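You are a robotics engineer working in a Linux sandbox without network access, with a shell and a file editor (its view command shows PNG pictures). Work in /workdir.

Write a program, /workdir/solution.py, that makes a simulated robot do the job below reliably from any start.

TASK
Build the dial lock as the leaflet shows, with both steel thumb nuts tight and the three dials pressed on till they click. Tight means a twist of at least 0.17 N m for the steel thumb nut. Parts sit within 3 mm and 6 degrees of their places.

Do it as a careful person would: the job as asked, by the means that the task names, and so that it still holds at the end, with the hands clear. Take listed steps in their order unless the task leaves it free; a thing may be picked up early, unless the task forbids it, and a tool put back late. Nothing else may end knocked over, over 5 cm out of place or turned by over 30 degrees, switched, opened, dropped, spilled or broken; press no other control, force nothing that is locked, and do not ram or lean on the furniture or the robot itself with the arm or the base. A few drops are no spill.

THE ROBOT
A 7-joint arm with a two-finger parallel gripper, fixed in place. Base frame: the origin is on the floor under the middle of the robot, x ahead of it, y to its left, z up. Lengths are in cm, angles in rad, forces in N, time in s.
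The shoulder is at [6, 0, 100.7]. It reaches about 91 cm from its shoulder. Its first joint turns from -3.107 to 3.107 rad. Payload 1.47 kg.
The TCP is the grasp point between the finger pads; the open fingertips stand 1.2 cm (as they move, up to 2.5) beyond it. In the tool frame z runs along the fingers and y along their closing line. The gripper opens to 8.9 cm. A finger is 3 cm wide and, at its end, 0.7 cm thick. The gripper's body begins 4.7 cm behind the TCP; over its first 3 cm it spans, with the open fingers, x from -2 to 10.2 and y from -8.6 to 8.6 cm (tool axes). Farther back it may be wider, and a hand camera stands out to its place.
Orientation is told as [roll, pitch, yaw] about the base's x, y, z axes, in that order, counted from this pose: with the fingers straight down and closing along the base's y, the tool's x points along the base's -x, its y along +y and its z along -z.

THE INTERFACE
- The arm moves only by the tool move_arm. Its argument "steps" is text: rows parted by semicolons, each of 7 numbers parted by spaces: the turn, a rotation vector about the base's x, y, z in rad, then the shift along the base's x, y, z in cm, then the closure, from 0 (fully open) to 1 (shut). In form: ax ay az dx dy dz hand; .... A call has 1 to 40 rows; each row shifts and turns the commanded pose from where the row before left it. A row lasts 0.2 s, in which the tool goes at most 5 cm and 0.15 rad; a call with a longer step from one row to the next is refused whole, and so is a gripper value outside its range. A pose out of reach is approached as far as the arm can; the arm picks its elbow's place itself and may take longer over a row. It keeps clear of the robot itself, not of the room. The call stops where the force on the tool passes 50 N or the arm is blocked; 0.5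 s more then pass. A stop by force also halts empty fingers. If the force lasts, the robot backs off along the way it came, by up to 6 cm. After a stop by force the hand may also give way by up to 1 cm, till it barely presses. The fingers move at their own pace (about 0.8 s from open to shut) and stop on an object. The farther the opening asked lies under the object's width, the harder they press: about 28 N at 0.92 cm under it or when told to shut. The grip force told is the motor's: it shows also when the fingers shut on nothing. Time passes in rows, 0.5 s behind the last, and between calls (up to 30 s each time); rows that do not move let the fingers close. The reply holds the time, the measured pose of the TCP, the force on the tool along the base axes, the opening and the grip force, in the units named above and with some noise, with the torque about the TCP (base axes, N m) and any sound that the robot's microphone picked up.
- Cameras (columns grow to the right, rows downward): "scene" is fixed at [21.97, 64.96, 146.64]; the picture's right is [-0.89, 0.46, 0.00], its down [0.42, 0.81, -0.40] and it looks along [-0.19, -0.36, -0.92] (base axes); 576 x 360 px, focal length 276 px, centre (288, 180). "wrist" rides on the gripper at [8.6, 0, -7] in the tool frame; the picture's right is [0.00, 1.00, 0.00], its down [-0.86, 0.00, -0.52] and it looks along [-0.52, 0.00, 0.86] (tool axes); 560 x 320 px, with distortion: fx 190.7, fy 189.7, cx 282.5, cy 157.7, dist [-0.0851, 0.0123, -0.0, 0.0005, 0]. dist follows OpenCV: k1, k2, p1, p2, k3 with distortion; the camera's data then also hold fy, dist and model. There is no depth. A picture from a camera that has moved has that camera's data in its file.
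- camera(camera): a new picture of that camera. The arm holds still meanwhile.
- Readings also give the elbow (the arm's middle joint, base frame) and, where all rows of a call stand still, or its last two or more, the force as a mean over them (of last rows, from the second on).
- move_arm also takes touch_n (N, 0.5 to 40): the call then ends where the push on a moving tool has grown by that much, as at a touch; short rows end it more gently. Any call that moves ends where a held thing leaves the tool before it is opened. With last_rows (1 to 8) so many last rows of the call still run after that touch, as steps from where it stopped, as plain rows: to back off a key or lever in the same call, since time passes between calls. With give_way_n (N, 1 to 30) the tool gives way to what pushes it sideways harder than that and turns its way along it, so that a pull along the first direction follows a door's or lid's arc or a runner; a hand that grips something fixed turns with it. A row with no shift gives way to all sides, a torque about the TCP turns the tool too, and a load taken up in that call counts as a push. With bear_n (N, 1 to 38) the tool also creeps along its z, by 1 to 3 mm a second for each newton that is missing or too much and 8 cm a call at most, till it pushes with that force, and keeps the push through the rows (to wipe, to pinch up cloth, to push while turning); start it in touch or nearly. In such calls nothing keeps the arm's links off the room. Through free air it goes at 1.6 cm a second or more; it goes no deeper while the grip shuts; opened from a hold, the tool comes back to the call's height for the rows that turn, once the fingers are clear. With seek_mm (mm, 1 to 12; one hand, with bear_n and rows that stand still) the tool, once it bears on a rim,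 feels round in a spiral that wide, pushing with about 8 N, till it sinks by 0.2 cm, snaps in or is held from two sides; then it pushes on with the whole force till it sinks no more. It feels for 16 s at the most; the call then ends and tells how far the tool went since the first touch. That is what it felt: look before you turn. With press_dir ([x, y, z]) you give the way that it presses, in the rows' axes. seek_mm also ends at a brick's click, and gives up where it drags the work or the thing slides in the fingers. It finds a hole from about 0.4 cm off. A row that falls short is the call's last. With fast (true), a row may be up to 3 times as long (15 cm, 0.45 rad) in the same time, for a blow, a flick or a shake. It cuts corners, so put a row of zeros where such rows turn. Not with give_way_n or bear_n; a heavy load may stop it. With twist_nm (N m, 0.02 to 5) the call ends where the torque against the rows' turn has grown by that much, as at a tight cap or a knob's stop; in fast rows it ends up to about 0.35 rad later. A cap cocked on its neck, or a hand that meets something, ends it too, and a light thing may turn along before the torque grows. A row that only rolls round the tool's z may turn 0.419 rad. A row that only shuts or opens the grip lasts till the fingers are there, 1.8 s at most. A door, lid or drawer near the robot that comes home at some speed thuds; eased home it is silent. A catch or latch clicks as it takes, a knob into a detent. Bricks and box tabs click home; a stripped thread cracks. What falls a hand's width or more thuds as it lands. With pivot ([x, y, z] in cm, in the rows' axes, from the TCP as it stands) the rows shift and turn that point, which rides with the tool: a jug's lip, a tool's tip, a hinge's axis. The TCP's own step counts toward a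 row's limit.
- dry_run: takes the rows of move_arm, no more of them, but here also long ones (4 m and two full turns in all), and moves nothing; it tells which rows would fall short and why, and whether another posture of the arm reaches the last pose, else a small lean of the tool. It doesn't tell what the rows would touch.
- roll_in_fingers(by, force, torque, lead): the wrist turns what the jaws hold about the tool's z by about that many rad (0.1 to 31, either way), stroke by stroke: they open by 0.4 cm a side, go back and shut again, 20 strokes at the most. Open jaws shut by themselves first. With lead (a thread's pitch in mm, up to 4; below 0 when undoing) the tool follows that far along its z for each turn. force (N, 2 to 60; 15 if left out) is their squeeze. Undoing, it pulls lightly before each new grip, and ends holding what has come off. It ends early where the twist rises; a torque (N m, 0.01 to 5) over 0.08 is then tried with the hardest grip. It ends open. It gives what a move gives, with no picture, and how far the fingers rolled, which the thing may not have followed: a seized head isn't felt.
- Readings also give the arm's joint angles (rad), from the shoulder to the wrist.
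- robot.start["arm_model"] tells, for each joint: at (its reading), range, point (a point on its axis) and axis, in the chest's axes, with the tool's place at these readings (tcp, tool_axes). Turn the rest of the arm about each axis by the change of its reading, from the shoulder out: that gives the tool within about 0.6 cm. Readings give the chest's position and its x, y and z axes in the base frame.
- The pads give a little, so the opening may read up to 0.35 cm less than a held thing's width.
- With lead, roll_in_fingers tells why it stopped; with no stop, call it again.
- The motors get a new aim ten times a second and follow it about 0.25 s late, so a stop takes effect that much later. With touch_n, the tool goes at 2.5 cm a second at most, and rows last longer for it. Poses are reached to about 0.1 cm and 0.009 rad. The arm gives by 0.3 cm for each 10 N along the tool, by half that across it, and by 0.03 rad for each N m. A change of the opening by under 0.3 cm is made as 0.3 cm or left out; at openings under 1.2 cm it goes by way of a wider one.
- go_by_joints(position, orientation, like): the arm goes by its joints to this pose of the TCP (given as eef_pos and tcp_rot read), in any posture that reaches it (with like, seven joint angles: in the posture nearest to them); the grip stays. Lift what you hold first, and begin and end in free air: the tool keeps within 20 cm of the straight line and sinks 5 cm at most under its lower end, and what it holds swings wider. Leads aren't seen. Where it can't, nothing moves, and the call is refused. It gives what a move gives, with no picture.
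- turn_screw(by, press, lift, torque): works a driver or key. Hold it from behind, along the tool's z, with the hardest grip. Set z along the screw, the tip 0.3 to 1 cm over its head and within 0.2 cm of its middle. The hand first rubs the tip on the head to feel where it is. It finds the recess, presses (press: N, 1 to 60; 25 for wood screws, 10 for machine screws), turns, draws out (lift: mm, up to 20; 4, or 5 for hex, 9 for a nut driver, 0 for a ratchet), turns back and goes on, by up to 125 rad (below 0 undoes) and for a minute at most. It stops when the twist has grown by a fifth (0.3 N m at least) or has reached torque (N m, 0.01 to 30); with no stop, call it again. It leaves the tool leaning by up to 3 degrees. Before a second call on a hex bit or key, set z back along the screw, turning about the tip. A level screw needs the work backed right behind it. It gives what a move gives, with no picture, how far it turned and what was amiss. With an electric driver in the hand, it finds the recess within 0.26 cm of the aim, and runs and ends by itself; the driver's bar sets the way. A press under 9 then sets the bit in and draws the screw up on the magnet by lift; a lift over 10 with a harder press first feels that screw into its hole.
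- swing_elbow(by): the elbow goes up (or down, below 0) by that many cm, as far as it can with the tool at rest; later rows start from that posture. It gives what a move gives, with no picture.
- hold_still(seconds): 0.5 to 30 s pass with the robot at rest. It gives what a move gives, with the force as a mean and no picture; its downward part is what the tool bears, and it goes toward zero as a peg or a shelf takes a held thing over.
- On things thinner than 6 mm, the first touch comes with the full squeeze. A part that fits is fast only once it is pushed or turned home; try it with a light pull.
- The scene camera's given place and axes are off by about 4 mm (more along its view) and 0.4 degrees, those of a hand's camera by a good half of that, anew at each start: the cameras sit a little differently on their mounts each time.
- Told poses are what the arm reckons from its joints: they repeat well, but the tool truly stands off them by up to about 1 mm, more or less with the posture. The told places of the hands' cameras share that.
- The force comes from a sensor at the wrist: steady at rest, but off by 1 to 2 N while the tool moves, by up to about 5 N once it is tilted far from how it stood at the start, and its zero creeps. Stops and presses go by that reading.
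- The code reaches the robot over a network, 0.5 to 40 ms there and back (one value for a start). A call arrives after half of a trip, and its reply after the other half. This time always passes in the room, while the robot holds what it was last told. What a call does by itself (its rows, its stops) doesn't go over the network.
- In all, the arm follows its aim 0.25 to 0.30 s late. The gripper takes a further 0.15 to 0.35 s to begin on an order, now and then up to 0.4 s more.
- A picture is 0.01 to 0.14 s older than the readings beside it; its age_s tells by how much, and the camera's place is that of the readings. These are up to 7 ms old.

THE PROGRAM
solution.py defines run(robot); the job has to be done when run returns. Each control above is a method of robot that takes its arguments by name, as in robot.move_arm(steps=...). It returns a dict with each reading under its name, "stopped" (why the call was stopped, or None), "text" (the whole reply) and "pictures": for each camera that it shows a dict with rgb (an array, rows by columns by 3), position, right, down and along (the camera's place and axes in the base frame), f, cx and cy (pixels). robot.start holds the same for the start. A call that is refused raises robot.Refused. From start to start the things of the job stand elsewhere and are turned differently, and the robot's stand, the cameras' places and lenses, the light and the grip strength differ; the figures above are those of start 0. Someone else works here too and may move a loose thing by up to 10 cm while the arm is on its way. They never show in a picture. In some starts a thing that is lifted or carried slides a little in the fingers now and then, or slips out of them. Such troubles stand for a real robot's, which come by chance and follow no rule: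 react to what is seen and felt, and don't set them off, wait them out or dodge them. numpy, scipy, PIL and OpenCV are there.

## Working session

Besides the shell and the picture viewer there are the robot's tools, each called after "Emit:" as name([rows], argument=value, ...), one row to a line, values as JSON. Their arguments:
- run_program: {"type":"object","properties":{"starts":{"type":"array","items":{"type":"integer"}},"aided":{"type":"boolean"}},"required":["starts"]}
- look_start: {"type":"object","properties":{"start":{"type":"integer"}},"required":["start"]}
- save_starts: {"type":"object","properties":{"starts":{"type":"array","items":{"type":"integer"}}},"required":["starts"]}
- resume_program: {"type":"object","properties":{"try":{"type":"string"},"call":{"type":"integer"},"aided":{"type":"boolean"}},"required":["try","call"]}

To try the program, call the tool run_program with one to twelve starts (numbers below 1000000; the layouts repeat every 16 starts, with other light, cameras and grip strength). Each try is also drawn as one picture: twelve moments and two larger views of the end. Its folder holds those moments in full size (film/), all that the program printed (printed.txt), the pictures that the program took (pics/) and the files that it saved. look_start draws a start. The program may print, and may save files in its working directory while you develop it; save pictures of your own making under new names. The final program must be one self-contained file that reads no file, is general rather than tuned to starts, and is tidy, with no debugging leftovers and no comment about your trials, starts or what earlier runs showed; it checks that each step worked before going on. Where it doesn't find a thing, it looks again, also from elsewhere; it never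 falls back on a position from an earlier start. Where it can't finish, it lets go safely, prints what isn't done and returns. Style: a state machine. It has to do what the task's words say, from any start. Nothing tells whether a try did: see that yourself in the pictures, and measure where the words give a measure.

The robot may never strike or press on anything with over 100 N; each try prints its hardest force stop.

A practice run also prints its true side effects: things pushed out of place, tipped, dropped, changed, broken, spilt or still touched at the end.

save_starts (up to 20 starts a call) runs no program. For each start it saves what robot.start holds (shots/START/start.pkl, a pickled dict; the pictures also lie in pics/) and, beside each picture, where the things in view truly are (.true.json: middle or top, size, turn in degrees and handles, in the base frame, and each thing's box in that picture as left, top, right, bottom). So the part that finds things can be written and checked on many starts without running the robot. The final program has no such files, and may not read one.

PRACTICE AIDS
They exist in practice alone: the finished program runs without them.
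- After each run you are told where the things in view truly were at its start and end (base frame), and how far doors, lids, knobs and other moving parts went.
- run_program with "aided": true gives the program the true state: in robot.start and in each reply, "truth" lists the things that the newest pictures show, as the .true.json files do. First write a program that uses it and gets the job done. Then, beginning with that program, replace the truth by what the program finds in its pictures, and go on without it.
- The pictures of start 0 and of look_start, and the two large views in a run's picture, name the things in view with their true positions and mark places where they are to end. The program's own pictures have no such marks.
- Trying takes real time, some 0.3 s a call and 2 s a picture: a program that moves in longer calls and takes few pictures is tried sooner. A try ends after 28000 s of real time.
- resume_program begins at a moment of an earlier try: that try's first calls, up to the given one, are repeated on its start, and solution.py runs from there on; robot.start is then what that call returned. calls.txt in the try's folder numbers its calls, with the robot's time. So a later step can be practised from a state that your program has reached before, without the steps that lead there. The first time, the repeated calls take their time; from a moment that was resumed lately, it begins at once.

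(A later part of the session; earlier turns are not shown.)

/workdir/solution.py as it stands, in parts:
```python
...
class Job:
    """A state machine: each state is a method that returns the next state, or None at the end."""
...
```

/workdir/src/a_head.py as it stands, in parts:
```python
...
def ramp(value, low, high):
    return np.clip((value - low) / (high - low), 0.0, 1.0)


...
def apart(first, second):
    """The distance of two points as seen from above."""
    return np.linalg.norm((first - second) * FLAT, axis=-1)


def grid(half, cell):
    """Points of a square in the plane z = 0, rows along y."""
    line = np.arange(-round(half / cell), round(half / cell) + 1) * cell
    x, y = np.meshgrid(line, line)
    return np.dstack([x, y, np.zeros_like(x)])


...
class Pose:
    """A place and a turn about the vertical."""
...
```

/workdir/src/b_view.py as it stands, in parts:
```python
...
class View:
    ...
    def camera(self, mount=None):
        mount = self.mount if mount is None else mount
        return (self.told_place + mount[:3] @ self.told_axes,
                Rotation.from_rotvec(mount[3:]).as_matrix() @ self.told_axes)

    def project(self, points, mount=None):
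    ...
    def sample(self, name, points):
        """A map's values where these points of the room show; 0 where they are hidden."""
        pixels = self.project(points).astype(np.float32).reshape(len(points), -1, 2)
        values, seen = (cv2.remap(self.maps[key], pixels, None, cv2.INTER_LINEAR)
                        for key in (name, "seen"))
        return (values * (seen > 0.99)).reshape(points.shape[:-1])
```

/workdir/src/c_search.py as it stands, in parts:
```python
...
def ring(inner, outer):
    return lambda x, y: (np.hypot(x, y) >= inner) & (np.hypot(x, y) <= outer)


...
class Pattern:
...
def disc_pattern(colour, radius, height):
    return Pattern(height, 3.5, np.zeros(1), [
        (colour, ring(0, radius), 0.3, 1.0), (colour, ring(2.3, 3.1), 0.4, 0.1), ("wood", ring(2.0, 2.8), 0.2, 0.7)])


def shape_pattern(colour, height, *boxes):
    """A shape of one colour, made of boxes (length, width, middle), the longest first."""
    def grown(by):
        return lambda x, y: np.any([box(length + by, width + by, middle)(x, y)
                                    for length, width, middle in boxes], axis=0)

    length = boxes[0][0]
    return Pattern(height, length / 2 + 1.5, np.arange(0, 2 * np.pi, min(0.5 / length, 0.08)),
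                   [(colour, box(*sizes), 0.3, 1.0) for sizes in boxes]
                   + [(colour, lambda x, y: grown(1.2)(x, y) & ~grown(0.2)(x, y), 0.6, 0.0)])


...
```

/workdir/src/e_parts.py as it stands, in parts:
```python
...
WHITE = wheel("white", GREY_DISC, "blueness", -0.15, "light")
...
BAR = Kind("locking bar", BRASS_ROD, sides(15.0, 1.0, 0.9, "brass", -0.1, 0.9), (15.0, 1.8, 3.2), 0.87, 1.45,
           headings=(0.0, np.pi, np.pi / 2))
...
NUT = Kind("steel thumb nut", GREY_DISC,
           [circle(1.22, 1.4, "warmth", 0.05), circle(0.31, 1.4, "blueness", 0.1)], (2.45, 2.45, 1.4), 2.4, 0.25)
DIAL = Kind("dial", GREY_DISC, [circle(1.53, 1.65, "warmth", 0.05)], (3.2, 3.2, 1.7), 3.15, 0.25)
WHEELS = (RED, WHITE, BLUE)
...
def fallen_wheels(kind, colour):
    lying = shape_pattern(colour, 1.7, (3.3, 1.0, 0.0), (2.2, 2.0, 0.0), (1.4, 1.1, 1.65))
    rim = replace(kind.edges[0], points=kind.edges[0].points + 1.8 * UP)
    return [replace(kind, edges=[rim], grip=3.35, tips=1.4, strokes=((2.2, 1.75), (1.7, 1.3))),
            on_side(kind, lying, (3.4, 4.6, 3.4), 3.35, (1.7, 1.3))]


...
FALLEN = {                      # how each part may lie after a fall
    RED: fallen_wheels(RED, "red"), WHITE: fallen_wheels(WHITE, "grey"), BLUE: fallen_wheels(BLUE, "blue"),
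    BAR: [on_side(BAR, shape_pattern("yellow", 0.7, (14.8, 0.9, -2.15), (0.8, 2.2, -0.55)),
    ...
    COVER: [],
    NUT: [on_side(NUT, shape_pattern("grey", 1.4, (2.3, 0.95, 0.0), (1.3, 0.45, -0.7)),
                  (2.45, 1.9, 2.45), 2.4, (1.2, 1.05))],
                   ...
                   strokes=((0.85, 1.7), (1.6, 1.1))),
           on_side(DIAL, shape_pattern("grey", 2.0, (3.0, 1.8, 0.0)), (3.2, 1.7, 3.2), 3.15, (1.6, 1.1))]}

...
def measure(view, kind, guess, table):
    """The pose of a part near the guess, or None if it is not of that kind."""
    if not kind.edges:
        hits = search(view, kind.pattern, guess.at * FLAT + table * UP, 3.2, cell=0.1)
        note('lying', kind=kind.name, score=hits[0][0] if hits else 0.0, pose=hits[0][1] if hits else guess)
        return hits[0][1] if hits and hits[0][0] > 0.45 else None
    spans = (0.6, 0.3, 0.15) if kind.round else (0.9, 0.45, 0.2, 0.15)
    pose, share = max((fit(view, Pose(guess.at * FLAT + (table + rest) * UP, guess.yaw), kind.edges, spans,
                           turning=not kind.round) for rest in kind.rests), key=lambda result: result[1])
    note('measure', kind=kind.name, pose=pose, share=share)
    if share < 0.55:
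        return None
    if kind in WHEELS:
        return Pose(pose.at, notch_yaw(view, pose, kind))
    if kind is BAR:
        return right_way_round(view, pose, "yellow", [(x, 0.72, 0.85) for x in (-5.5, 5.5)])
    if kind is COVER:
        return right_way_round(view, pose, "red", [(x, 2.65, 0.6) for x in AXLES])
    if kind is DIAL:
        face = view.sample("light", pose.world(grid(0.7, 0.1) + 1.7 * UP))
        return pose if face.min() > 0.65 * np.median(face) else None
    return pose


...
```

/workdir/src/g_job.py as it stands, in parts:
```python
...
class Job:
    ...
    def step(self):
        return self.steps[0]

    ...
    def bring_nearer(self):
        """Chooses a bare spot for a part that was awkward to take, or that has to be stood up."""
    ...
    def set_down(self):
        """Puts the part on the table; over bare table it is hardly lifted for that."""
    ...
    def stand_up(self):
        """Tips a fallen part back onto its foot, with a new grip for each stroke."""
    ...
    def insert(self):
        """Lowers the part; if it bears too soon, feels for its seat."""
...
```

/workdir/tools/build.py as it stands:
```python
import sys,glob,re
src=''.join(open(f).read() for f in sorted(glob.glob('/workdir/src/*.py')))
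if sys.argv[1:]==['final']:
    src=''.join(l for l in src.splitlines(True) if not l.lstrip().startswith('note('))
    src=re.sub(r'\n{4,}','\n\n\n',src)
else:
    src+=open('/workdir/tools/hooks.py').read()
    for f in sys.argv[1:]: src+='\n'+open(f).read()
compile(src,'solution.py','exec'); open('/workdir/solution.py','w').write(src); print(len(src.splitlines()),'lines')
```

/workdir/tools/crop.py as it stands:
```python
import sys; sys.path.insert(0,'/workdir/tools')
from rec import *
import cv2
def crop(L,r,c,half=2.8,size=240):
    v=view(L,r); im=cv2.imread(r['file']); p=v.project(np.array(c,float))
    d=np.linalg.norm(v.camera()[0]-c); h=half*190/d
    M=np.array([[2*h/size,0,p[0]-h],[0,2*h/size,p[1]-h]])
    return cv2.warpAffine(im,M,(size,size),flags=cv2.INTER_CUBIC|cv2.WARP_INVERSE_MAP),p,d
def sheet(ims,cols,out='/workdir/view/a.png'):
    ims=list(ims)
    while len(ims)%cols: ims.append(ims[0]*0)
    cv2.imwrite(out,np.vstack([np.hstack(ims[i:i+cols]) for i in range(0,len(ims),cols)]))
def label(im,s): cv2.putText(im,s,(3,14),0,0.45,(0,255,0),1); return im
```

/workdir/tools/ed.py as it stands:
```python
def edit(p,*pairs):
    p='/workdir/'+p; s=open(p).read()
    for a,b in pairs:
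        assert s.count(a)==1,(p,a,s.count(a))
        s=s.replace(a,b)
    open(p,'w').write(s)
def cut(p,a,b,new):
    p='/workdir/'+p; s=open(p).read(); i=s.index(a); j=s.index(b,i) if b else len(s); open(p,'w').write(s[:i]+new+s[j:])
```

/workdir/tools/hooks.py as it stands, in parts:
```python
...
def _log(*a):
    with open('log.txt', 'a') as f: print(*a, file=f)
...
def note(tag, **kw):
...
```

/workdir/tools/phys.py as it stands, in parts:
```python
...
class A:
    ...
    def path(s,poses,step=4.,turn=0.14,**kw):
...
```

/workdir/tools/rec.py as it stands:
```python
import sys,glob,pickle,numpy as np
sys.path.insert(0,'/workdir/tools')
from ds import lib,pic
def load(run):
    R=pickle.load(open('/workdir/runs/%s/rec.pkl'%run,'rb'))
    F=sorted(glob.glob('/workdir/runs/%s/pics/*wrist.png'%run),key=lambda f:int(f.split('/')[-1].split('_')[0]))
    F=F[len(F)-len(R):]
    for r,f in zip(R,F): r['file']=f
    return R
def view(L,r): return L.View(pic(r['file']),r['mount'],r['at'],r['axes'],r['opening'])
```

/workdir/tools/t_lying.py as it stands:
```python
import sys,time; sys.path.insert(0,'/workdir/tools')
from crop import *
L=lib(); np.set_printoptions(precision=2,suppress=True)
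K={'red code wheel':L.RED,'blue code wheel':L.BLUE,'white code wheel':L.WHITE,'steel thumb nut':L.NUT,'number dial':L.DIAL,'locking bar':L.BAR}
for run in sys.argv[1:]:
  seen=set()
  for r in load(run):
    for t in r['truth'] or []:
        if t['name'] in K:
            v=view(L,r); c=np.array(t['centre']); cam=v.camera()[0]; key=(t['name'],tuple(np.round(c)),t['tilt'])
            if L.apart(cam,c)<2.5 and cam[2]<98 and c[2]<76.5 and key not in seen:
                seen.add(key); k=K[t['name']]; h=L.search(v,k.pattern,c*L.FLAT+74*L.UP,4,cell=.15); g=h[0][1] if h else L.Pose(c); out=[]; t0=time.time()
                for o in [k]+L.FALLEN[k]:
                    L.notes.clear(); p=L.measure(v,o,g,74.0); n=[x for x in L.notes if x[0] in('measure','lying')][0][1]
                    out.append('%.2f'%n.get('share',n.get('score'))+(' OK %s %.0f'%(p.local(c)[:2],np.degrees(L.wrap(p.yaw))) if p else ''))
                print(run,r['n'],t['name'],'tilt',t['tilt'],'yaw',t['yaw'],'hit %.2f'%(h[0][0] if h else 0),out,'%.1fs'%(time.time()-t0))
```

View /workdir/view/a.png

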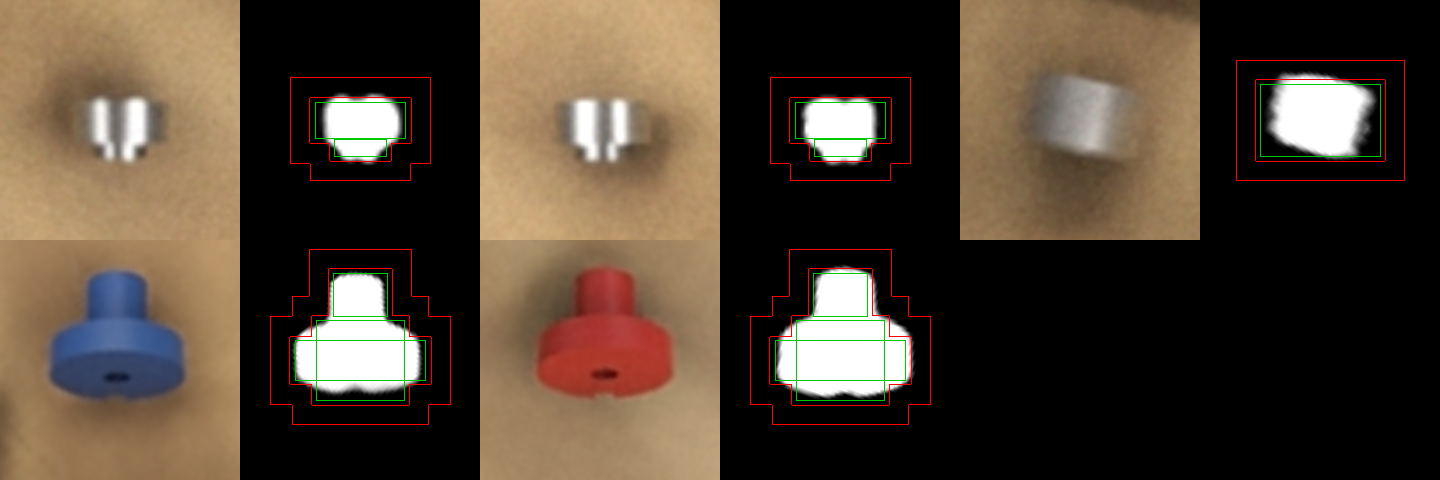

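```bash
cd /workdir && cat > /tmp/e.py <<'E'
import sys; sys.path.insert(0,'/workdir/tools')
from ed import *
edit('src/e_parts.py',('(3.3, 1.0, 0.0), (2.2, 2.0, 0.0), (1.4, 1.1, 1.65)','(3.2, 1.0, 0.0), (2.3, 1.7, 0.05), (1.3, 1.1, 1.55)'),
('(2.3, 0.95, 0.0), (1.3, 0.45, -0.7)','(1.9, 1.0, 0.0), (1.1, 0.45, -0.72)'),('(3.0, 1.8, 0.0)','(2.45, 1.8, 0.0)'))
edit('src/c_search.py',('grown(1.2)(x, y) & ~grown(0.2)(x, y), 0.6, 0.0','grown(1.0)(x, y) & ~grown(0.2)(x, y), 0.5, 0.0'))
E
python3 /tmp/e.py; python3 tools/t_lying.py 026_start14 025_start9 020_start15 | cut -c1-150
cat > tools/topple.py <<'E'
# dev: before chosen steps, topple the part with the righting strokes (in reverse), then let the job recover
PLAN={14:{10:1,7:1,5:2,4:1,3:2,2:1}}
_begin=Job.begin_step
def _topple(j,count):
    kind=j.step.kind; s=j.find_part; _log('## topple',kind.name,count)
    while s.__name__ not in ('bring','bring_nearer'): note('state',name=s.__name__,job=j); s=s()
    if kind in WHEELS: k=replace(kind,grip=3.35,strokes=((0.45,1.75),(1.7,2.2))[:count])
    elif kind is NUT: k=replace(kind,strokes=((0.95,1.3),(1.2,0.65))[:count])
    elif kind is DIAL: k=replace(kind,strokes=((0.85,1.7),(1.6,1.1))[:count])
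    else: k=replace(kind,strokes=((1.9,0.6),))
    if kind is BAR and count==2: j.hold.turn=j.hold.turn
    j.hold.kind=k; j.bring_nearer(); j.set_down()
    if kind is BAR and count==2: j.part=Pose(j.part.at,j.part.yaw)
    j.stand_up(); _log('## toppled')
def _begin_step(j):
    s=_begin(j); n=TOPPLE.get(len(j.steps))
    if n: _topple(j,n); j.attempts=0
    return s
_begin_step.__name__='begin_step'; Job.begin_step=_begin_step
TOPPLE={10:1,9:2,7:1,5:2,4:1,3:2,2:1}
E
python3 tools/build.py tools/topple.py
```

```text
026_start14 32 number dial tilt 0 yaw -150.0 hit 1.00 ['0.98 OK [-0.04 -0.04] 0', '0.00', '0.38'] 0.3s
026_start14 34 number dial tilt 0 yaw -49.0 hit 1.00 ['0.96 OK [0.   0.04] 0', '0.00', '0.37'] 0.3s
026_start14 36 number dial tilt 0 yaw -46.0 hit 1.00 ['1.00 OK [ 0.08 -0.05] 0', '0.00', '0.42'] 0.3s
026_start14 38 white code wheel tilt 0 yaw 74.0 hit 0.97 ['0.96 OK [0.03 0.02] 74', '0.00', '0.43'] 0.5s
026_start14 40 steel thumb nut tilt 0 yaw 170.0 hit 0.89 ['0.95 OK [0.05 0.04] 0', '0.35'] 0.3s
026_start14 66 steel thumb nut tilt 90 yaw -51.0 hit 0.39 ['0.20', '0.76 OK [-0.04 -0.29] 128'] 0.4s
026_start14 80 steel thumb nut tilt 180 yaw 21.0 hit 0.89 ['1.00 OK [-0.  0.] 0', '0.38'] 0.4s
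026_start14 93 steel thumb nut tilt 180 yaw 24.0 hit 0.89 ['0.97 OK [0.   0.03] 0', '0.35'] 0.3s
026_start14 106 steel thumb nut tilt 90 yaw -51.0 hit 0.36 ['0.10', '0.72 OK [-0.04 -0.22] -53'] 0.3s
026_start14 145 number dial tilt 86 yaw -167.0 hit 0.80 ['0.28', '0.09', '0.77 OK [ 0.04 -0.15] 5'] 0.3s
025_start9 46 red code wheel tilt 0 yaw 99.0 hit 0.94 ['0.94 OK [ 0.05 -0.02] 98', '0.00', '0.45'] 0.5s
025_start9 75 number dial tilt 0 yaw -178.0 hit 1.00 ['1.00 OK [0.05 0.04] 0', '0.00', '0.39'] 0.2s
025_start9 77 number dial tilt 0 yaw -16.0 hit 1.00 ['0.96 OK [0.04 0.09] 0', '0.00', '0.39'] 0.2s
025_start9 79 number dial tilt 0 yaw 69.0 hit 1.00 ['1.00 OK [0.06 0.06] 0', '0.00', '0.39'] 0.3s
025_start9 81 white code wheel tilt 0 yaw -165.0 hit 0.97 ['0.96 OK [ 0.05 -0.01] -166', '0.38', '0.44'] 0.5s
025_start9 107 blue code wheel tilt 0 yaw 53.0 hit 0.92 ['0.96 OK [-0.01  0.08] 54', '0.00', '0.43'] 0.4s
025_start9 128 blue code wheel tilt 115 yaw 30.0 hit 0.76 ['0.23', '0.26', '0.77 OK [0.1  0.82] 32'] 0.5s
020_start15 32 red code wheel tilt 0 yaw 95.0 hit 0.93 ['0.96 OK [-0.06 -0.03] 94', '0.00', '0.45 OK [0.01 0.54] -21'] 0.5s
020_start15 61 red code wheel tilt 115 yaw 180.0 hit 0.86 ['0.00', '0.28', '0.80 OK [-0.17  0.85] 179'] 0.5s
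1321 lines
```

Emit:
run_program(starts=[14], aided=true)

```text
start 14: the program ran to its end; ended at 1196 s after 648 calls; force stops 0; side effects: none; picture: runs/028_start14/film.png
truly, at the start (base frame, cm): red code wheel middle [43.2, -1.2, 75.3], turned 64.0 degrees; white code wheel middle [57.1, 21.1, 75.3], turned 74.0 degrees; blue code wheel middle [57.3, -0.2, 75.3], turned 11.0 degrees; locking bar middle [32.2, -22.7, 75.6], turned 32.0 degrees; black lock cover middle [40.9, 20.3, 75.7], turned -90.0 degrees; number dial middle [44.8, -21.6, 74.8], turned -49.0 degrees; number dial middle [32.9, 6.4, 74.8], turned -46.0 degrees; number dial middle [52.3, -21.5, 74.8], turned -150.0 degrees; steel thumb nut middle [41.4, -7.4, 74.7], turned 38.0 degrees; steel thumb nut middle [57.4, -7.8, 74.7], turned 170.0 degrees; leaflet middle [77.0, -4.5, 87.3], turned -74.0 degrees
truly, at the end (base frame, cm): red code wheel middle [50.7, 6.0, 77.5], turned -93.0 degrees; white code wheel middle [50.7, 0.5, 77.5], turned -89.0 degrees; blue code wheel middle [50.7, -5.0, 77.5], turned -88.0 degrees; locking bar middle [48.2, 0.4, 77.8], turned -90.0 degrees; black lock cover middle [49.9, 0.5, 77.8], turned -90.0 degrees; number dial middle [44.8, -21.6, 74.8], turned -49.0 degrees; number dial middle [32.9, 6.4, 74.8], turned -46.0 degrees; number dial middle [52.3, -21.5, 74.8], turned -150.0 degrees; steel thumb nut middle [40.4, -15.3, 75.2], turned 43.0 degrees; steel thumb nut middle [50.0, 10.9, 78.8], turned 167.0 degrees; cover rest middle [40.9, 20.3, 74.7], turned -90.0 degrees; leaflet middle [77.0, -4.5, 87.3], turned -74.0 degrees
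Stopped: no steel thumb nut was found
Not done: the steel thumb nut at X = +10.4 cm
Not done: the dial at X = -5.5 cm
Not done: the dial at X = +0.0 cm
Not done: the dial at X = +5.5 cm
```

```bash
cd /workdir; grep -E "^##|gripped|tipped|lying|felt|spot|dropped|placed|Trace|left the|stand_up" runs/028_start14/log.txt | cut -c1-150 | head -90; grep -A14 "toppled" runs/028_start14/log.txt | tail -14 | cut -c1-160
```

```text
## topple red code wheel 1
   spot pose=Pose([ 60.2 -25.4  74. ],-46.4) swing=1.200 
   gripped width=1.600 high=1.315 
   tipped width=1.600 high=2.911 
## toppled
   placed share=0.820 off=[0.007 0.057 0.   ]  TRUE red code wheel d=[-0.01  0.01  3.44] yaw -93.0 tilt 0
## topple white code wheel 2
   spot pose=Pose([59.2 28.6 74. ],-130.5) swing=-1.200 
   gripped width=1.600 high=1.295 
   tipped width=1.600 high=2.891 
   gripped width=3.380 high=1.675 
   tipped width=3.380 high=2.191 
## toppled
   lying kind=white code wheel score=0.495 pose=Pose([58.85 28.9  74.06],50.4) 
   spot pose=Pose([54.7 37.6 74. ],-98.2) swing=-0.800 
== [162 t274] stand_up white code wheel 9
   gripped width=3.380 high=1.685 
   tipped width=3.380 high=1.391 
   placed share=0.860 off=[-0.037 -0.03   0.   ]  TRUE white code wheel d=[-0.01  0.02  3.44] yaw -89.0 tilt 0
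   placed share=0.780 off=[-0.037  0.055  0.   ]  TRUE blue code wheel d=[-0.01  0.02  3.44] yaw -88.0 tilt 0
## topple locking bar 1
   spot pose=Pose([ 39.7 -28.4  74. ],-176.0) swing=-0.800 
   gripped width=0.870 high=2.088 
   tipped width=0.870 high=0.936 
## toppled
   lying kind=locking bar score=0.681 pose=Pose([ 39.8  -27.8   74.06],3.9) 
   spot pose=Pose([ 33.7 -19.9  74. ],-79.9) swing=0.800 
== [293 t497] stand_up locking bar 7
   gripped width=0.840 high=0.688 
   tipped width=0.840 high=2.646 
   placed share=0.713 off=[-0.023 -0.067  0.   ]  TRUE locking bar d=[0.09 0.25 3.74] yaw -90.0 tilt 0
   placed share=0.875 off=[-0.043  0.081  0.   ]  TRUE black lock cover d=[-0.01 -0.08  3.74] yaw -90.0 tilt 0
## topple steel thumb nut 2
   felt width=2.390 
   spot pose=Pose([ 59.2 -16.4  74. ],-38.4) swing=1.200 
   gripped width=2.390 high=0.964 
   tipped width=2.390 high=1.268 
   gripped width=2.470 high=1.194 
   tipped width=2.470 high=0.908 
## toppled
   felt width=1.370 
   spot pose=Pose([ 58.7 -25.9  74. ],-47.4) swing=1.200 
== [459 t751] stand_up steel thumb nut 5
   gripped width=2.430 high=0.464 
   tipped width=2.390 high=1.328 
   gripped width=2.470 high=1.194 
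   tipped width=2.470 high=1.208 
   felt width=2.470 
   placed share=0.975 off=[-0.007 -0.004  0.   ]  TRUE steel thumb nut d=[-0.01  0.    4.74] yaw 167.0 tilt 0
## topple steel thumb nut 1
   felt width=2.470 
   spot pose=Pose([ 40.2 -15.4  74. ],-137.2) swing=-0.400 
   gripped width=2.470 high=0.974 
   tipped width=2.470 high=1.278 
## toppled
== [547 t1056] find_part steel thumb nut 4
     #549 swing_elbow {'by': 15.0} [34.56, -12.95, 83.83] F [0.2, 0.8, 0.6] w 8.89 | out of reach, approached as far as the arm can: row 1
== [550 t1061] find_part steel thumb nut 4
     #552 swing_elbow {'by': 15.0} [36.56, 13.27, 84.46] F [0.3, 0.9, 0.3] w 8.89 | out of reach, approached as far as the arm can: row 1
     #554 swing_elbow {'by': 15.0} [37.75, 28.26, 83.82] F [0.2, 1.0, 0.4] w 8.89 | out of reach, approached as far as the arm can: row 1
== [555 t1067] find_part steel thumb nut 4
     #557 swing_elbow {'by': 15.0} [51.82, -1.08, 83.81] F [0.5, 1.2, 0.7] w 8.89 | out of reach, approached as far as the arm can: row 1
== [558 t1071] find_part steel thumb nut 4
== [558 t1071] survey steel thumb nut 4
     #560 swing_elbow {'by': 15.0} [50.25, -13.22, 102.59] F [0.5, 1.0, 0.4] w 8.89 | out of reach, approached as far as the arm can: row 1
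== [561 t1075] find_part steel thumb nut 4
     #563 swing_elbow {'by': 15.0} [34.69, -12.65, 83.83] F [0.4, 1.0, 0.8] w 8.89 | out of reach, approached as far as the arm can: row 1
== [564 t1078] find_part steel thumb nut 4
== [564 t1078] survey steel thumb nut 4
```

```bash
cd /workdir && cat > /tmp/a.py <<'E'
import sys,time; sys.path.insert(0,'/workdir/tools')
from crop import *
L=lib(); ims=[]
R=load('028_start14')
for name,k,half in (('white code',L.WHITE,3),('steel',L.NUT,3),('locking',L.BAR,9)):
    n=0
    for r in R:
        T=[t for t in r['truth'] or [] if name in t['name'] and 20<t['tilt']<160]
        if T and r['state'][0]=='find_part' and n<1:
            t=T[0]; v=view(L,r)
            if L.apart(v.camera()[0],np.array(t['centre']))>3: continue
            n+=1; print(r['n'],t)
            g=L.grid(half,half/120)[::-1][:240,:240]+t['centre']
            a=cv2.remap(cv2.imread(r['file']),v.project(g).astype(np.float32),None,cv2.INTER_CUBIC)
            ims+=[a]+[cv2.cvtColor((v.sample(m,g)*255).astype(np.uint8),cv2.COLOR_GRAY2BGR) for m in ('yellow' if half>3 else 'grey','wood')]
sheet(ims,6)
E
python3 /tmp/a.py
```

```text
142 {'name': 'white code wheel', 'centre': [58.3, 29.3, 75.2], 'size': [3.4, 3.2, 2.6], 'yaw': -129.0, 'tilt': 115, 'foot_top_z': [73.2, 77.3]}
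550 {'name': 'steel thumb nut', 'centre': [40.4, -15.3, 75.2], 'size': [2.5, 2.4, 1.4], 'yaw': 43.0, 'tilt': 90, 'foot_top_z': [73.5, 76.9]}
277 {'name': 'locking bar', 'centre': [39.8, -28.7, 74.7], 'size': [15.0, 1.4, 3.2], 'yaw': -176.0, 'tilt': 90, 'foot_top_z': [74.0, 75.4]}
```

View /workdir/view/a.png

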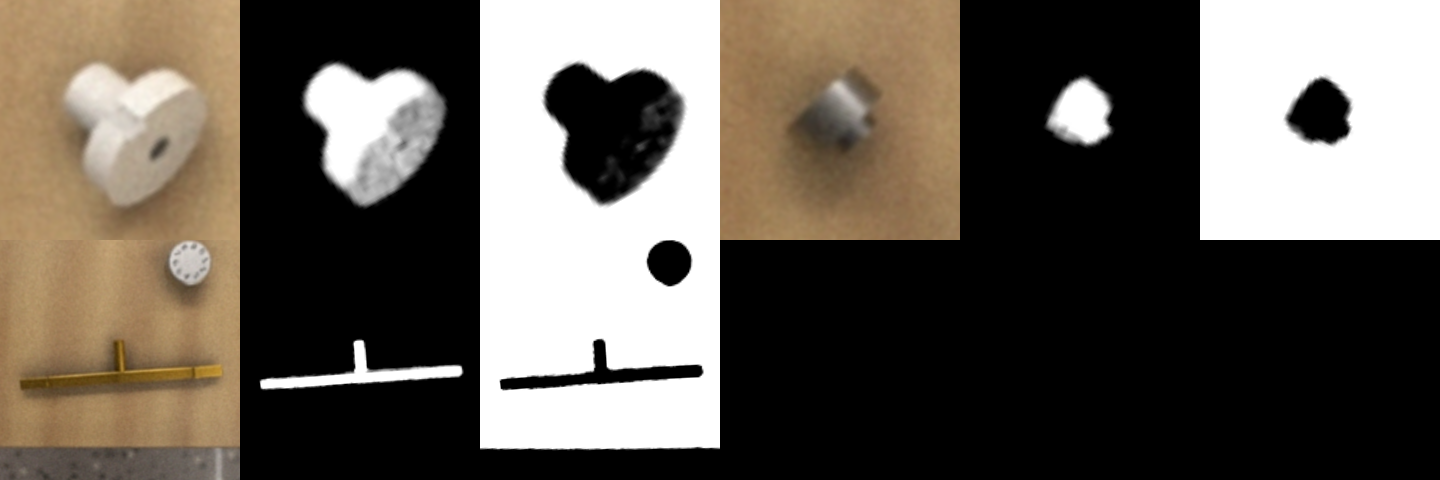

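```bash
cd /workdir && cat > /tmp/e.py <<'E'
import sys; sys.path.insert(0,'/workdir/tools')
from ed import *
edit('src/b_view.py',('''            "drab"''','''            "greyish": ramp(colourless, 0.1, 0.45),
            "drab"'''))
edit('src/e_parts.py',('fallen_wheels(WHITE, "grey")','fallen_wheels(WHITE, "greyish")'),('shape_pattern("grey", 1.4','shape_pattern("greyish", 1.4'),('shape_pattern("grey", 2.0, (2.45, 1.8','shape_pattern("greyish", 2.0, (2.6, 1.85'),('hits[0][0] > 0.45','hits[0][0] > 0.4'))
edit('src/c_search.py',('ring(0, radius), 0.3, 1.0','ring(0, radius), 0.1, 1.0'))
E
python3 /tmp/e.py; python3 tools/t_lying.py 026_start14 028_start14 | grep -v "tilt 0 "| cut -c1-150
sed -i 's/^TOPPLE=.*/TOPPLE={10:1,8:2,7:1,5:1,4:2,3:2,2:1}/; s/    j.stand_up(); _log/    j.arm.open_to(k.grip+1.4); j.stand_up(); _log/' tools/topple.py; python3 tools/build.py tools/topple.py
```

```text
026_start14 66 steel thumb nut tilt 90 yaw -51.0 hit 0.52 ['0.20', '0.82 OK [-0.01 -0.29] 124'] 0.3s
026_start14 80 steel thumb nut tilt 180 yaw 21.0 hit 0.91 ['1.00 OK [-0.  0.] 0', '0.32'] 0.2s
026_start14 93 steel thumb nut tilt 180 yaw 24.0 hit 0.91 ['0.97 OK [0.   0.03] 0', '0.30'] 0.3s
026_start14 106 steel thumb nut tilt 90 yaw -51.0 hit 0.50 ['0.10', '0.79 OK [-0.04 -0.22] -53'] 0.3s
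026_start14 145 number dial tilt 86 yaw -167.0 hit 0.85 ['0.28', '0.09', '0.81 OK [-0.04  0.15] -177'] 0.2s
028_start14 142 white code wheel tilt 115 yaw -129.0 hit 0.87 ['0.32', '0.26', '0.68 OK [-0.11  0.76] 50'] 0.4s
028_start14 277 locking bar tilt 90 yaw -176.0 hit 0.75 ['0.42', '0.71 OK [-0.01 -0.85] 4'] 2.5s
028_start14 428 steel thumb nut tilt 180 yaw 61.0 hit 0.88 ['1.00 OK [ 0.01 -0.01] 0', '0.34'] 0.3s
028_start14 550 steel thumb nut tilt 90 yaw 43.0 hit 0.33 ['0.07', '0.52 OK [-0.07 -0.09] 156'] 0.3s
1322 lines
```

Emit:
run_program(starts=[5,3], aided=true)

```text
start 5: the program ran to its end; ended at 1853 s after 909 calls; force stops 0; side effects: none; picture: runs/029_start5/film.png
truly, at the start (base frame, cm): red code wheel middle [36.6, 34.4, 75.3], turned -156.0 degrees; white code wheel middle [34.0, 60.6, 75.3], turned 126.0 degrees; blue code wheel middle [26.2, 69.4, 75.3], turned -18.0 degrees; locking bar middle [46.1, 49.1, 75.6], turned 137.0 degrees; black lock cover middle [19.3, 43.7, 75.7], turned -35.0 degrees; number dial middle [46.7, 18.3, 74.8], turned -180.0 degrees; number dial middle [36.7, 22.3, 74.8], turned 119.0 degrees; number dial middle [43.4, 30.5, 74.8], turned -40.0 degrees; steel thumb nut middle [65.9, 37.1, 74.7], turned 137.0 degrees; steel thumb nut middle [64.7, 27.6, 74.7], turned 172.0 degrees; cover rest middle [19.3, 43.7, 74.7], turned -35.0 degrees
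truly, at the end (base frame, cm): locking bar middle [40.8, 41.5, 77.8], turned -45.0 degrees; black lock cover middle [42.1, 42.8, 77.8], turned -45.0 degrees; number dial middle [38.7, 47.2, 79.7], turned -158.0 degrees; number dial middle [46.4, 39.4, 79.7], turned -114.0 degrees; number dial middle [42.6, 43.3, 79.7], turned -32.0 degrees; steel thumb nut middle [49.4, 35.4, 78.8], turned 129.0 degrees; steel thumb nut middle [34.7, 50.1, 78.8], turned 91.0 degrees; cover rest middle [19.3, 43.7, 74.7], turned -35.0 degrees
The dial lock is built.

start 3: the program ran to its end; ended at 2309 s after 1183 calls; force stops 1, the hardest at 50 N; side effects: none; picture: runs/029_start3/film.png
truly, at the start (base frame, cm): red code wheel middle [48.5, 12.7, 75.3], turned -124.0 degrees; white code wheel middle [57.7, -2.3, 75.3], turned 62.0 degrees; blue code wheel middle [43.6, -12.9, 75.3], turned 112.0 degrees; locking bar middle [39.3, -32.6, 75.6], turned -71.0 degrees; black lock cover middle [30.9, -1.7, 75.7], turned -92.0 degrees; number dial middle [33.0, -19.5, 74.8], turned -26.0 degrees; number dial middle [49.2, -26.2, 74.8], turned -71.0 degrees; number dial middle [32.3, -39.9, 74.8], turned -66.0 degrees; steel thumb nut middle [57.2, -17.7, 74.7], turned 47.0 degrees; steel thumb nut middle [32.5, -28.5, 74.7], turned -19.0 degrees; cover rest middle [30.9, -1.7, 74.7], turned -92.0 degrees; blue latch cover middle [39.0, 38.0, 74.2], turned -87.0 degrees; rusty slide bolt middle [41.0, 45.5, 75.8], turned -2.0 degrees; brass thumb nut middle [56.0, 39.0, 74.7], turned -90.0 degrees
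truly, at the end (base frame, cm): locking bar middle [48.2, -9.5, 77.8], turned -90.0 degrees; black lock cover middle [50.0, -9.6, 77.8], turned -90.0 degrees; number dial middle [50.7, -15.0, 79.7], turned -8.0 degrees; number dial middle [50.7, -9.5, 79.7], turned 25.0 degrees; number dial middle [50.7, -4.0, 79.7], turned -7.0 degrees; steel thumb nut middle [50.0, 0.9, 78.8], turned 23.0 degrees; steel thumb nut middle [50.0, -19.9, 78.8], turned 49.0 degrees; cover rest middle [30.9, -1.7, 74.7], turned -92.0 degrees
The dial lock is built.
```

```bash
cd /workdir; for s in 5 3; do echo == $s; awk '/^## topple /{t=1;print} /^## toppled/{t=0} !t' runs/029_start$s/log.txt | grep -E "^##|gripped|tipped|lying|felt|dropped|Trace|left the|force|survey|thud|hover.*share=0.[0-2]" | cut -c1-170 | sed 's/kind=//; s/pose=Pose//; s/== .* survey/survey/' | uniq -c | sed 's/^ *1 //' | tr -s ' ' | tr '\n' ';' | sed 's/##/\n##/g'; echo; done
```

```text
== 5

## topple red code wheel 1;
## toppled; lying red code wheel score=0.793 ([30.9 28.63 74.03],-149.2) ; gripped width=3.400 high=1.695 ; tipped width=3.400 high=1.431 ;
## topple blue code wheel 2;
## toppled; gripped width=3.240 high=2.165 ; tipped width=3.240 high=1.811 ; gripped width=3.400 high=1.655 ; tipped width=3.400 high=1.241 ;
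## topple locking bar 1;
## toppled; lying locking bar score=0.691 ([19.19 59.94 74.03],98.7) ; gripped width=0.840 high=0.688 ; tipped width=0.840 high=2.616 ;
## topple steel thumb nut 1;
## toppled; lying steel thumb nut score=0.841 ([59.85 22.26 74.03],155.8) ; gripped width=2.480 high=1.204 ; tipped width=2.480 high=1.038 ; felt width=2.480 ; #511 roll_in_fingers {'by': 18.84955592153876, 'force': 15, 'torque': 0.25, 'lead': np.float64(1.0)} [34.68, 50.09, 81.15] F [0.1, 0.4, 0.0] w 3.72 | fingers rolled:; #517 roll_in_fingers {'by': 18.84955592153876, 'force': 15, 'torque': 0.25, 'lead': np.float64(1.0)} [34.66, 50.08, 81.12] F [-0.1, 0.4, -0.1] w 3.8 | fingers rolled;
## topple steel thumb nut 2;
## toppled; felt width=1.360 ; felt width=1.320 ; gripped width=2.400 high=0.444 ; tipped width=2.400 high=1.318 ; gripped width=2.480 high=1.184 ; tipped width=2.440 high=1.258 ; felt width=2.480 ; #636 roll_in_fingers {'by': 18.84955592153876, 'force': 15, 'torque': 0.25, 'lead': np.float64(1.0)} [49.4, 35.41, 81.19] F [-0.2, 0.7, 0.1] w 3.76 | fingers rolled:; #642 roll_in_fingers {'by': 18.84955592153876, 'force': 15, 'torque': 0.25, 'lead': np.float64(1.0)} [49.41, 35.46, 81.11] F [-0.4, 0.6, -0.3] w 3.72 | fingers rolle; #648 roll_in_fingers {'by': 18.84955592153876, 'force': 15, 'torque': 0.25, 'lead': np.float64(1.0)} [49.48, 35.45, 81.39] F [0.2, 0.6, -0.1] w 3.6 | fingers rolled:;
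## topple dial 2;
## toppled; push force=[-1.6 -1.8 30.8] at=[ 0.059 0.019 -0.941] lean=[-0.008 -0.002 0.001] ;
## topple dial 1;
## toppled; gripped width=3.200 high=0.813 ; tipped width=3.200 high=1.654 ; gripped width=3.160 high=1.573 ; tipped width=3.160 high=1.484 ; lying dial score=0.877 ([42.12 17.2 74.03],137.5) ; gripped width=3.200 high=1.573 ; tipped width=3.200 high=1.074 ; push force=[-1. -1.9 17.8] at=[-0.049 -0.004 -0.948] lean=[-0.005 0.008 -0.001] ; push force=[-1.7 -0.7 23.7] at=[ 0.019 0.02 -0.969] lean=[-0.004 0.001 0.002] ;
== 3

## topple red code wheel 1;
## toppled; lying red code wheel score=0.810 ([46.5 20.2 74.11],91.7) ; gripped width=3.410 high=1.705 ; tipped width=3.410 high=1.271 ;
## topple blue code wheel 2;
## toppled; gripped width=3.290 high=2.175 ; tipped width=3.290 high=1.771 ; gripped width=3.410 high=1.695 ; tipped width=3.410 high=1.281 ; #270 move_arm {} [52.56, 1.55, 85.34] F [0.4, 0.2, -0.2] w 0.0 | stopped in row 14: the held thing left the tool;== [271 t483] dropped blue code wheel 8; dropped ;
## topple locking bar 1;
## toppled; lying locking bar score=0.742 ([ 47.2 -35.35 74.11],118.1) ; gripped width=0.000 high=1.088 ; tipped width=0.000 high=2.196 ; lying locking bar score=0.700 ([64.8 9.25 74.11],-149.0) ; gripped width=0.840 high=0.708 ; tipped width=0.840 high=2.626 ; #391 move_arm {} [57.72, 14.12, 85.89] F [0.6, 0.5, 0.0] w 0.0 | stopped in row 6: the held thing left the tool;== [399 t724] dropped locking bar 7; dropped ; 6 survey cover 6;
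## topple steel thumb nut 1;
## toppled; lying steel thumb nut score=0.823 ([ 41.8 -31.15 74.11],73.3) ; #690 move_arm {} [36.01, -29.56, 84.77] F [0.5, 0.6, -0.4] w 0.0 | stopped in row 8: the held thing left the tool;== [690 t1206] dropped steel thumb nut 5; dropped ; #705 move_arm {} [56.67, -22.07, 77.85] F [0.6, 0.6, 0.8] w 0.0 | stopped in row 1: the held thing left the tool; felt width=0.000 ; felt width=2.480 ; #732 roll_in_fingers {'by': 18.84955592153876, 'force': 15, 'torque': 0.25, 'lead': np.float64(1.0)} [50.01, 0.91, 81.14] F [0.5, 0.7, -0.3] w 3.72 | fingers rolled:; #738 roll_in_fingers {'by': 18.84955592153876, 'force': 15, 'torque': 0.25, 'lead': np.float64(1.0)} [50.03, 0.88, 81.15] F [0.5, 0.8, -0.2] w 3.81 | fingers rolled:; #744 roll_in_fingers {'by': 18.84955592153876, 'force': 15, 'torque': 0.25, 'lead': np.float64(1.0)} [50.0, 0.96, 81.3] F [0.0, 0.7, -0.4] w 3.6 | fingers rolled: 2.;
## topple steel thumb nut 2;
## toppled; lying steel thumb nut score=0.762 ([ 43.7 -33.7 74.11],50.4) ; gripped width=2.480 high=1.214 ; tipped width=2.480 high=1.108 ; felt width=2.480 ; #848 roll_in_fingers {'by': 18.84955592153876, 'force': 15, 'torque': 0.25, 'lead': np.float64(1.0)} [50.04, -19.91, 81.3] F [0.4, 0.6, -0.1] w 3.72 | fingers rolled; #855 roll_in_fingers {'by': 18.84955592153876, 'force': 15, 'torque': 0.25, 'lead': np.float64(1.0)} [49.97, -19.88, 81.32] F [0.5, 1.0, -0.4] w 3.6 | fingers rolled; #863 roll_in_fingers {'by': 18.84955592153876, 'force': 15, 'torque': 0.25, 'lead': np.float64(1.0)} [50.0, -19.89, 81.58] F [0.4, 1.0, -0.3] w 3.6 | fingers rolled:;
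## topple dial 2;
## toppled; push force=[-2. -0.1 21.4] at=[-0.009 -0.033 -0.944] lean=[ 0.003 0.003 -0.003] ;
## topple dial 1;
## toppled; gripped width=3.130 high=0.843 ; tipped width=3.130 high=1.714 ; gripped width=3.160 high=1.593 ; tipped width=3.160 high=1.434 ; lying dial score=0.888 ([ 33.05 -26.6 74.11],-112.5) ; gripped width=3.160 high=1.603 ; tipped width=3.160 high=1.194 ; push force=[-3.2 0.2 24.8] at=[ 0.016 -0.036 -1.007] lean=[0.002 0.008 0. ] ; gripped width=3.130 high=0.853 ; tipped width=3.130 high=1.674 ; gripped width=3.130 high=1.583 ; tipped width=3.130 high=1.344 ; push force=[-2.9 0.2 20.5] at=[-0.003 0.041 -0.976] lean=[ 0.002 0. -0.007] ;
```

```bash
cd /workdir && ls && wc -l src/*.py && python3 tools/summ.py 029 | head -80
```

```text
pics
runs
shots
solution.py
src
start0
tools
view
  121 src/a_head.py
   99 src/b_view.py
   82 src/c_search.py
  103 src/d_fit.py
  188 src/e_parts.py
  140 src/f_arm.py
  503 src/g_job.py
 1236 total
029_start3 picks 30 turns [6.3, 6.0] push [21, 24, 20] | set_down:red10@79 stand_up:red10@86 seek:white9 set_down:blue8@229 stand_up:blue8@233 LEFT dropped:blue8@271 seek:blue8 set_down:bar7@329 stand_up:bar7@334 set_down:bar7@360 stand_up:bar7@363 LEFT dropped:bar7@399 survey:cover6@477x6 STOP@#653 stopped in row 1: the force on the tool passed its limit at set_down:nut5@685 LEFT dropped:nut5@690 LEFT set_down:nut4@803 stand_up:nut4@808 set_down:dial2@988 stand_up:dial2@992 set_down:dial2@1029 stand_up:dial2@1032 set_down:dial1@1102 stand_up:dial1@1106 seek:dial1
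029_start5 picks 25 turns [5.8, 6.0] push [30, 17, 23] | set_down:red10@107 stand_up:red10@114 set_down:blue8@258 stand_up:blue8@262 set_down:bar7@351 stand_up:bar7@360 set_down:nut5@468 stand_up:nut5@475 seek:nut5 set_down:nut4@585 stand_up:nut4@589 seek:dial3 set_down:dial2@773 stand_up:dial2@776 set_down:dial2@814 stand_up:dial2@819 seek:dial2 seek:dial1
```

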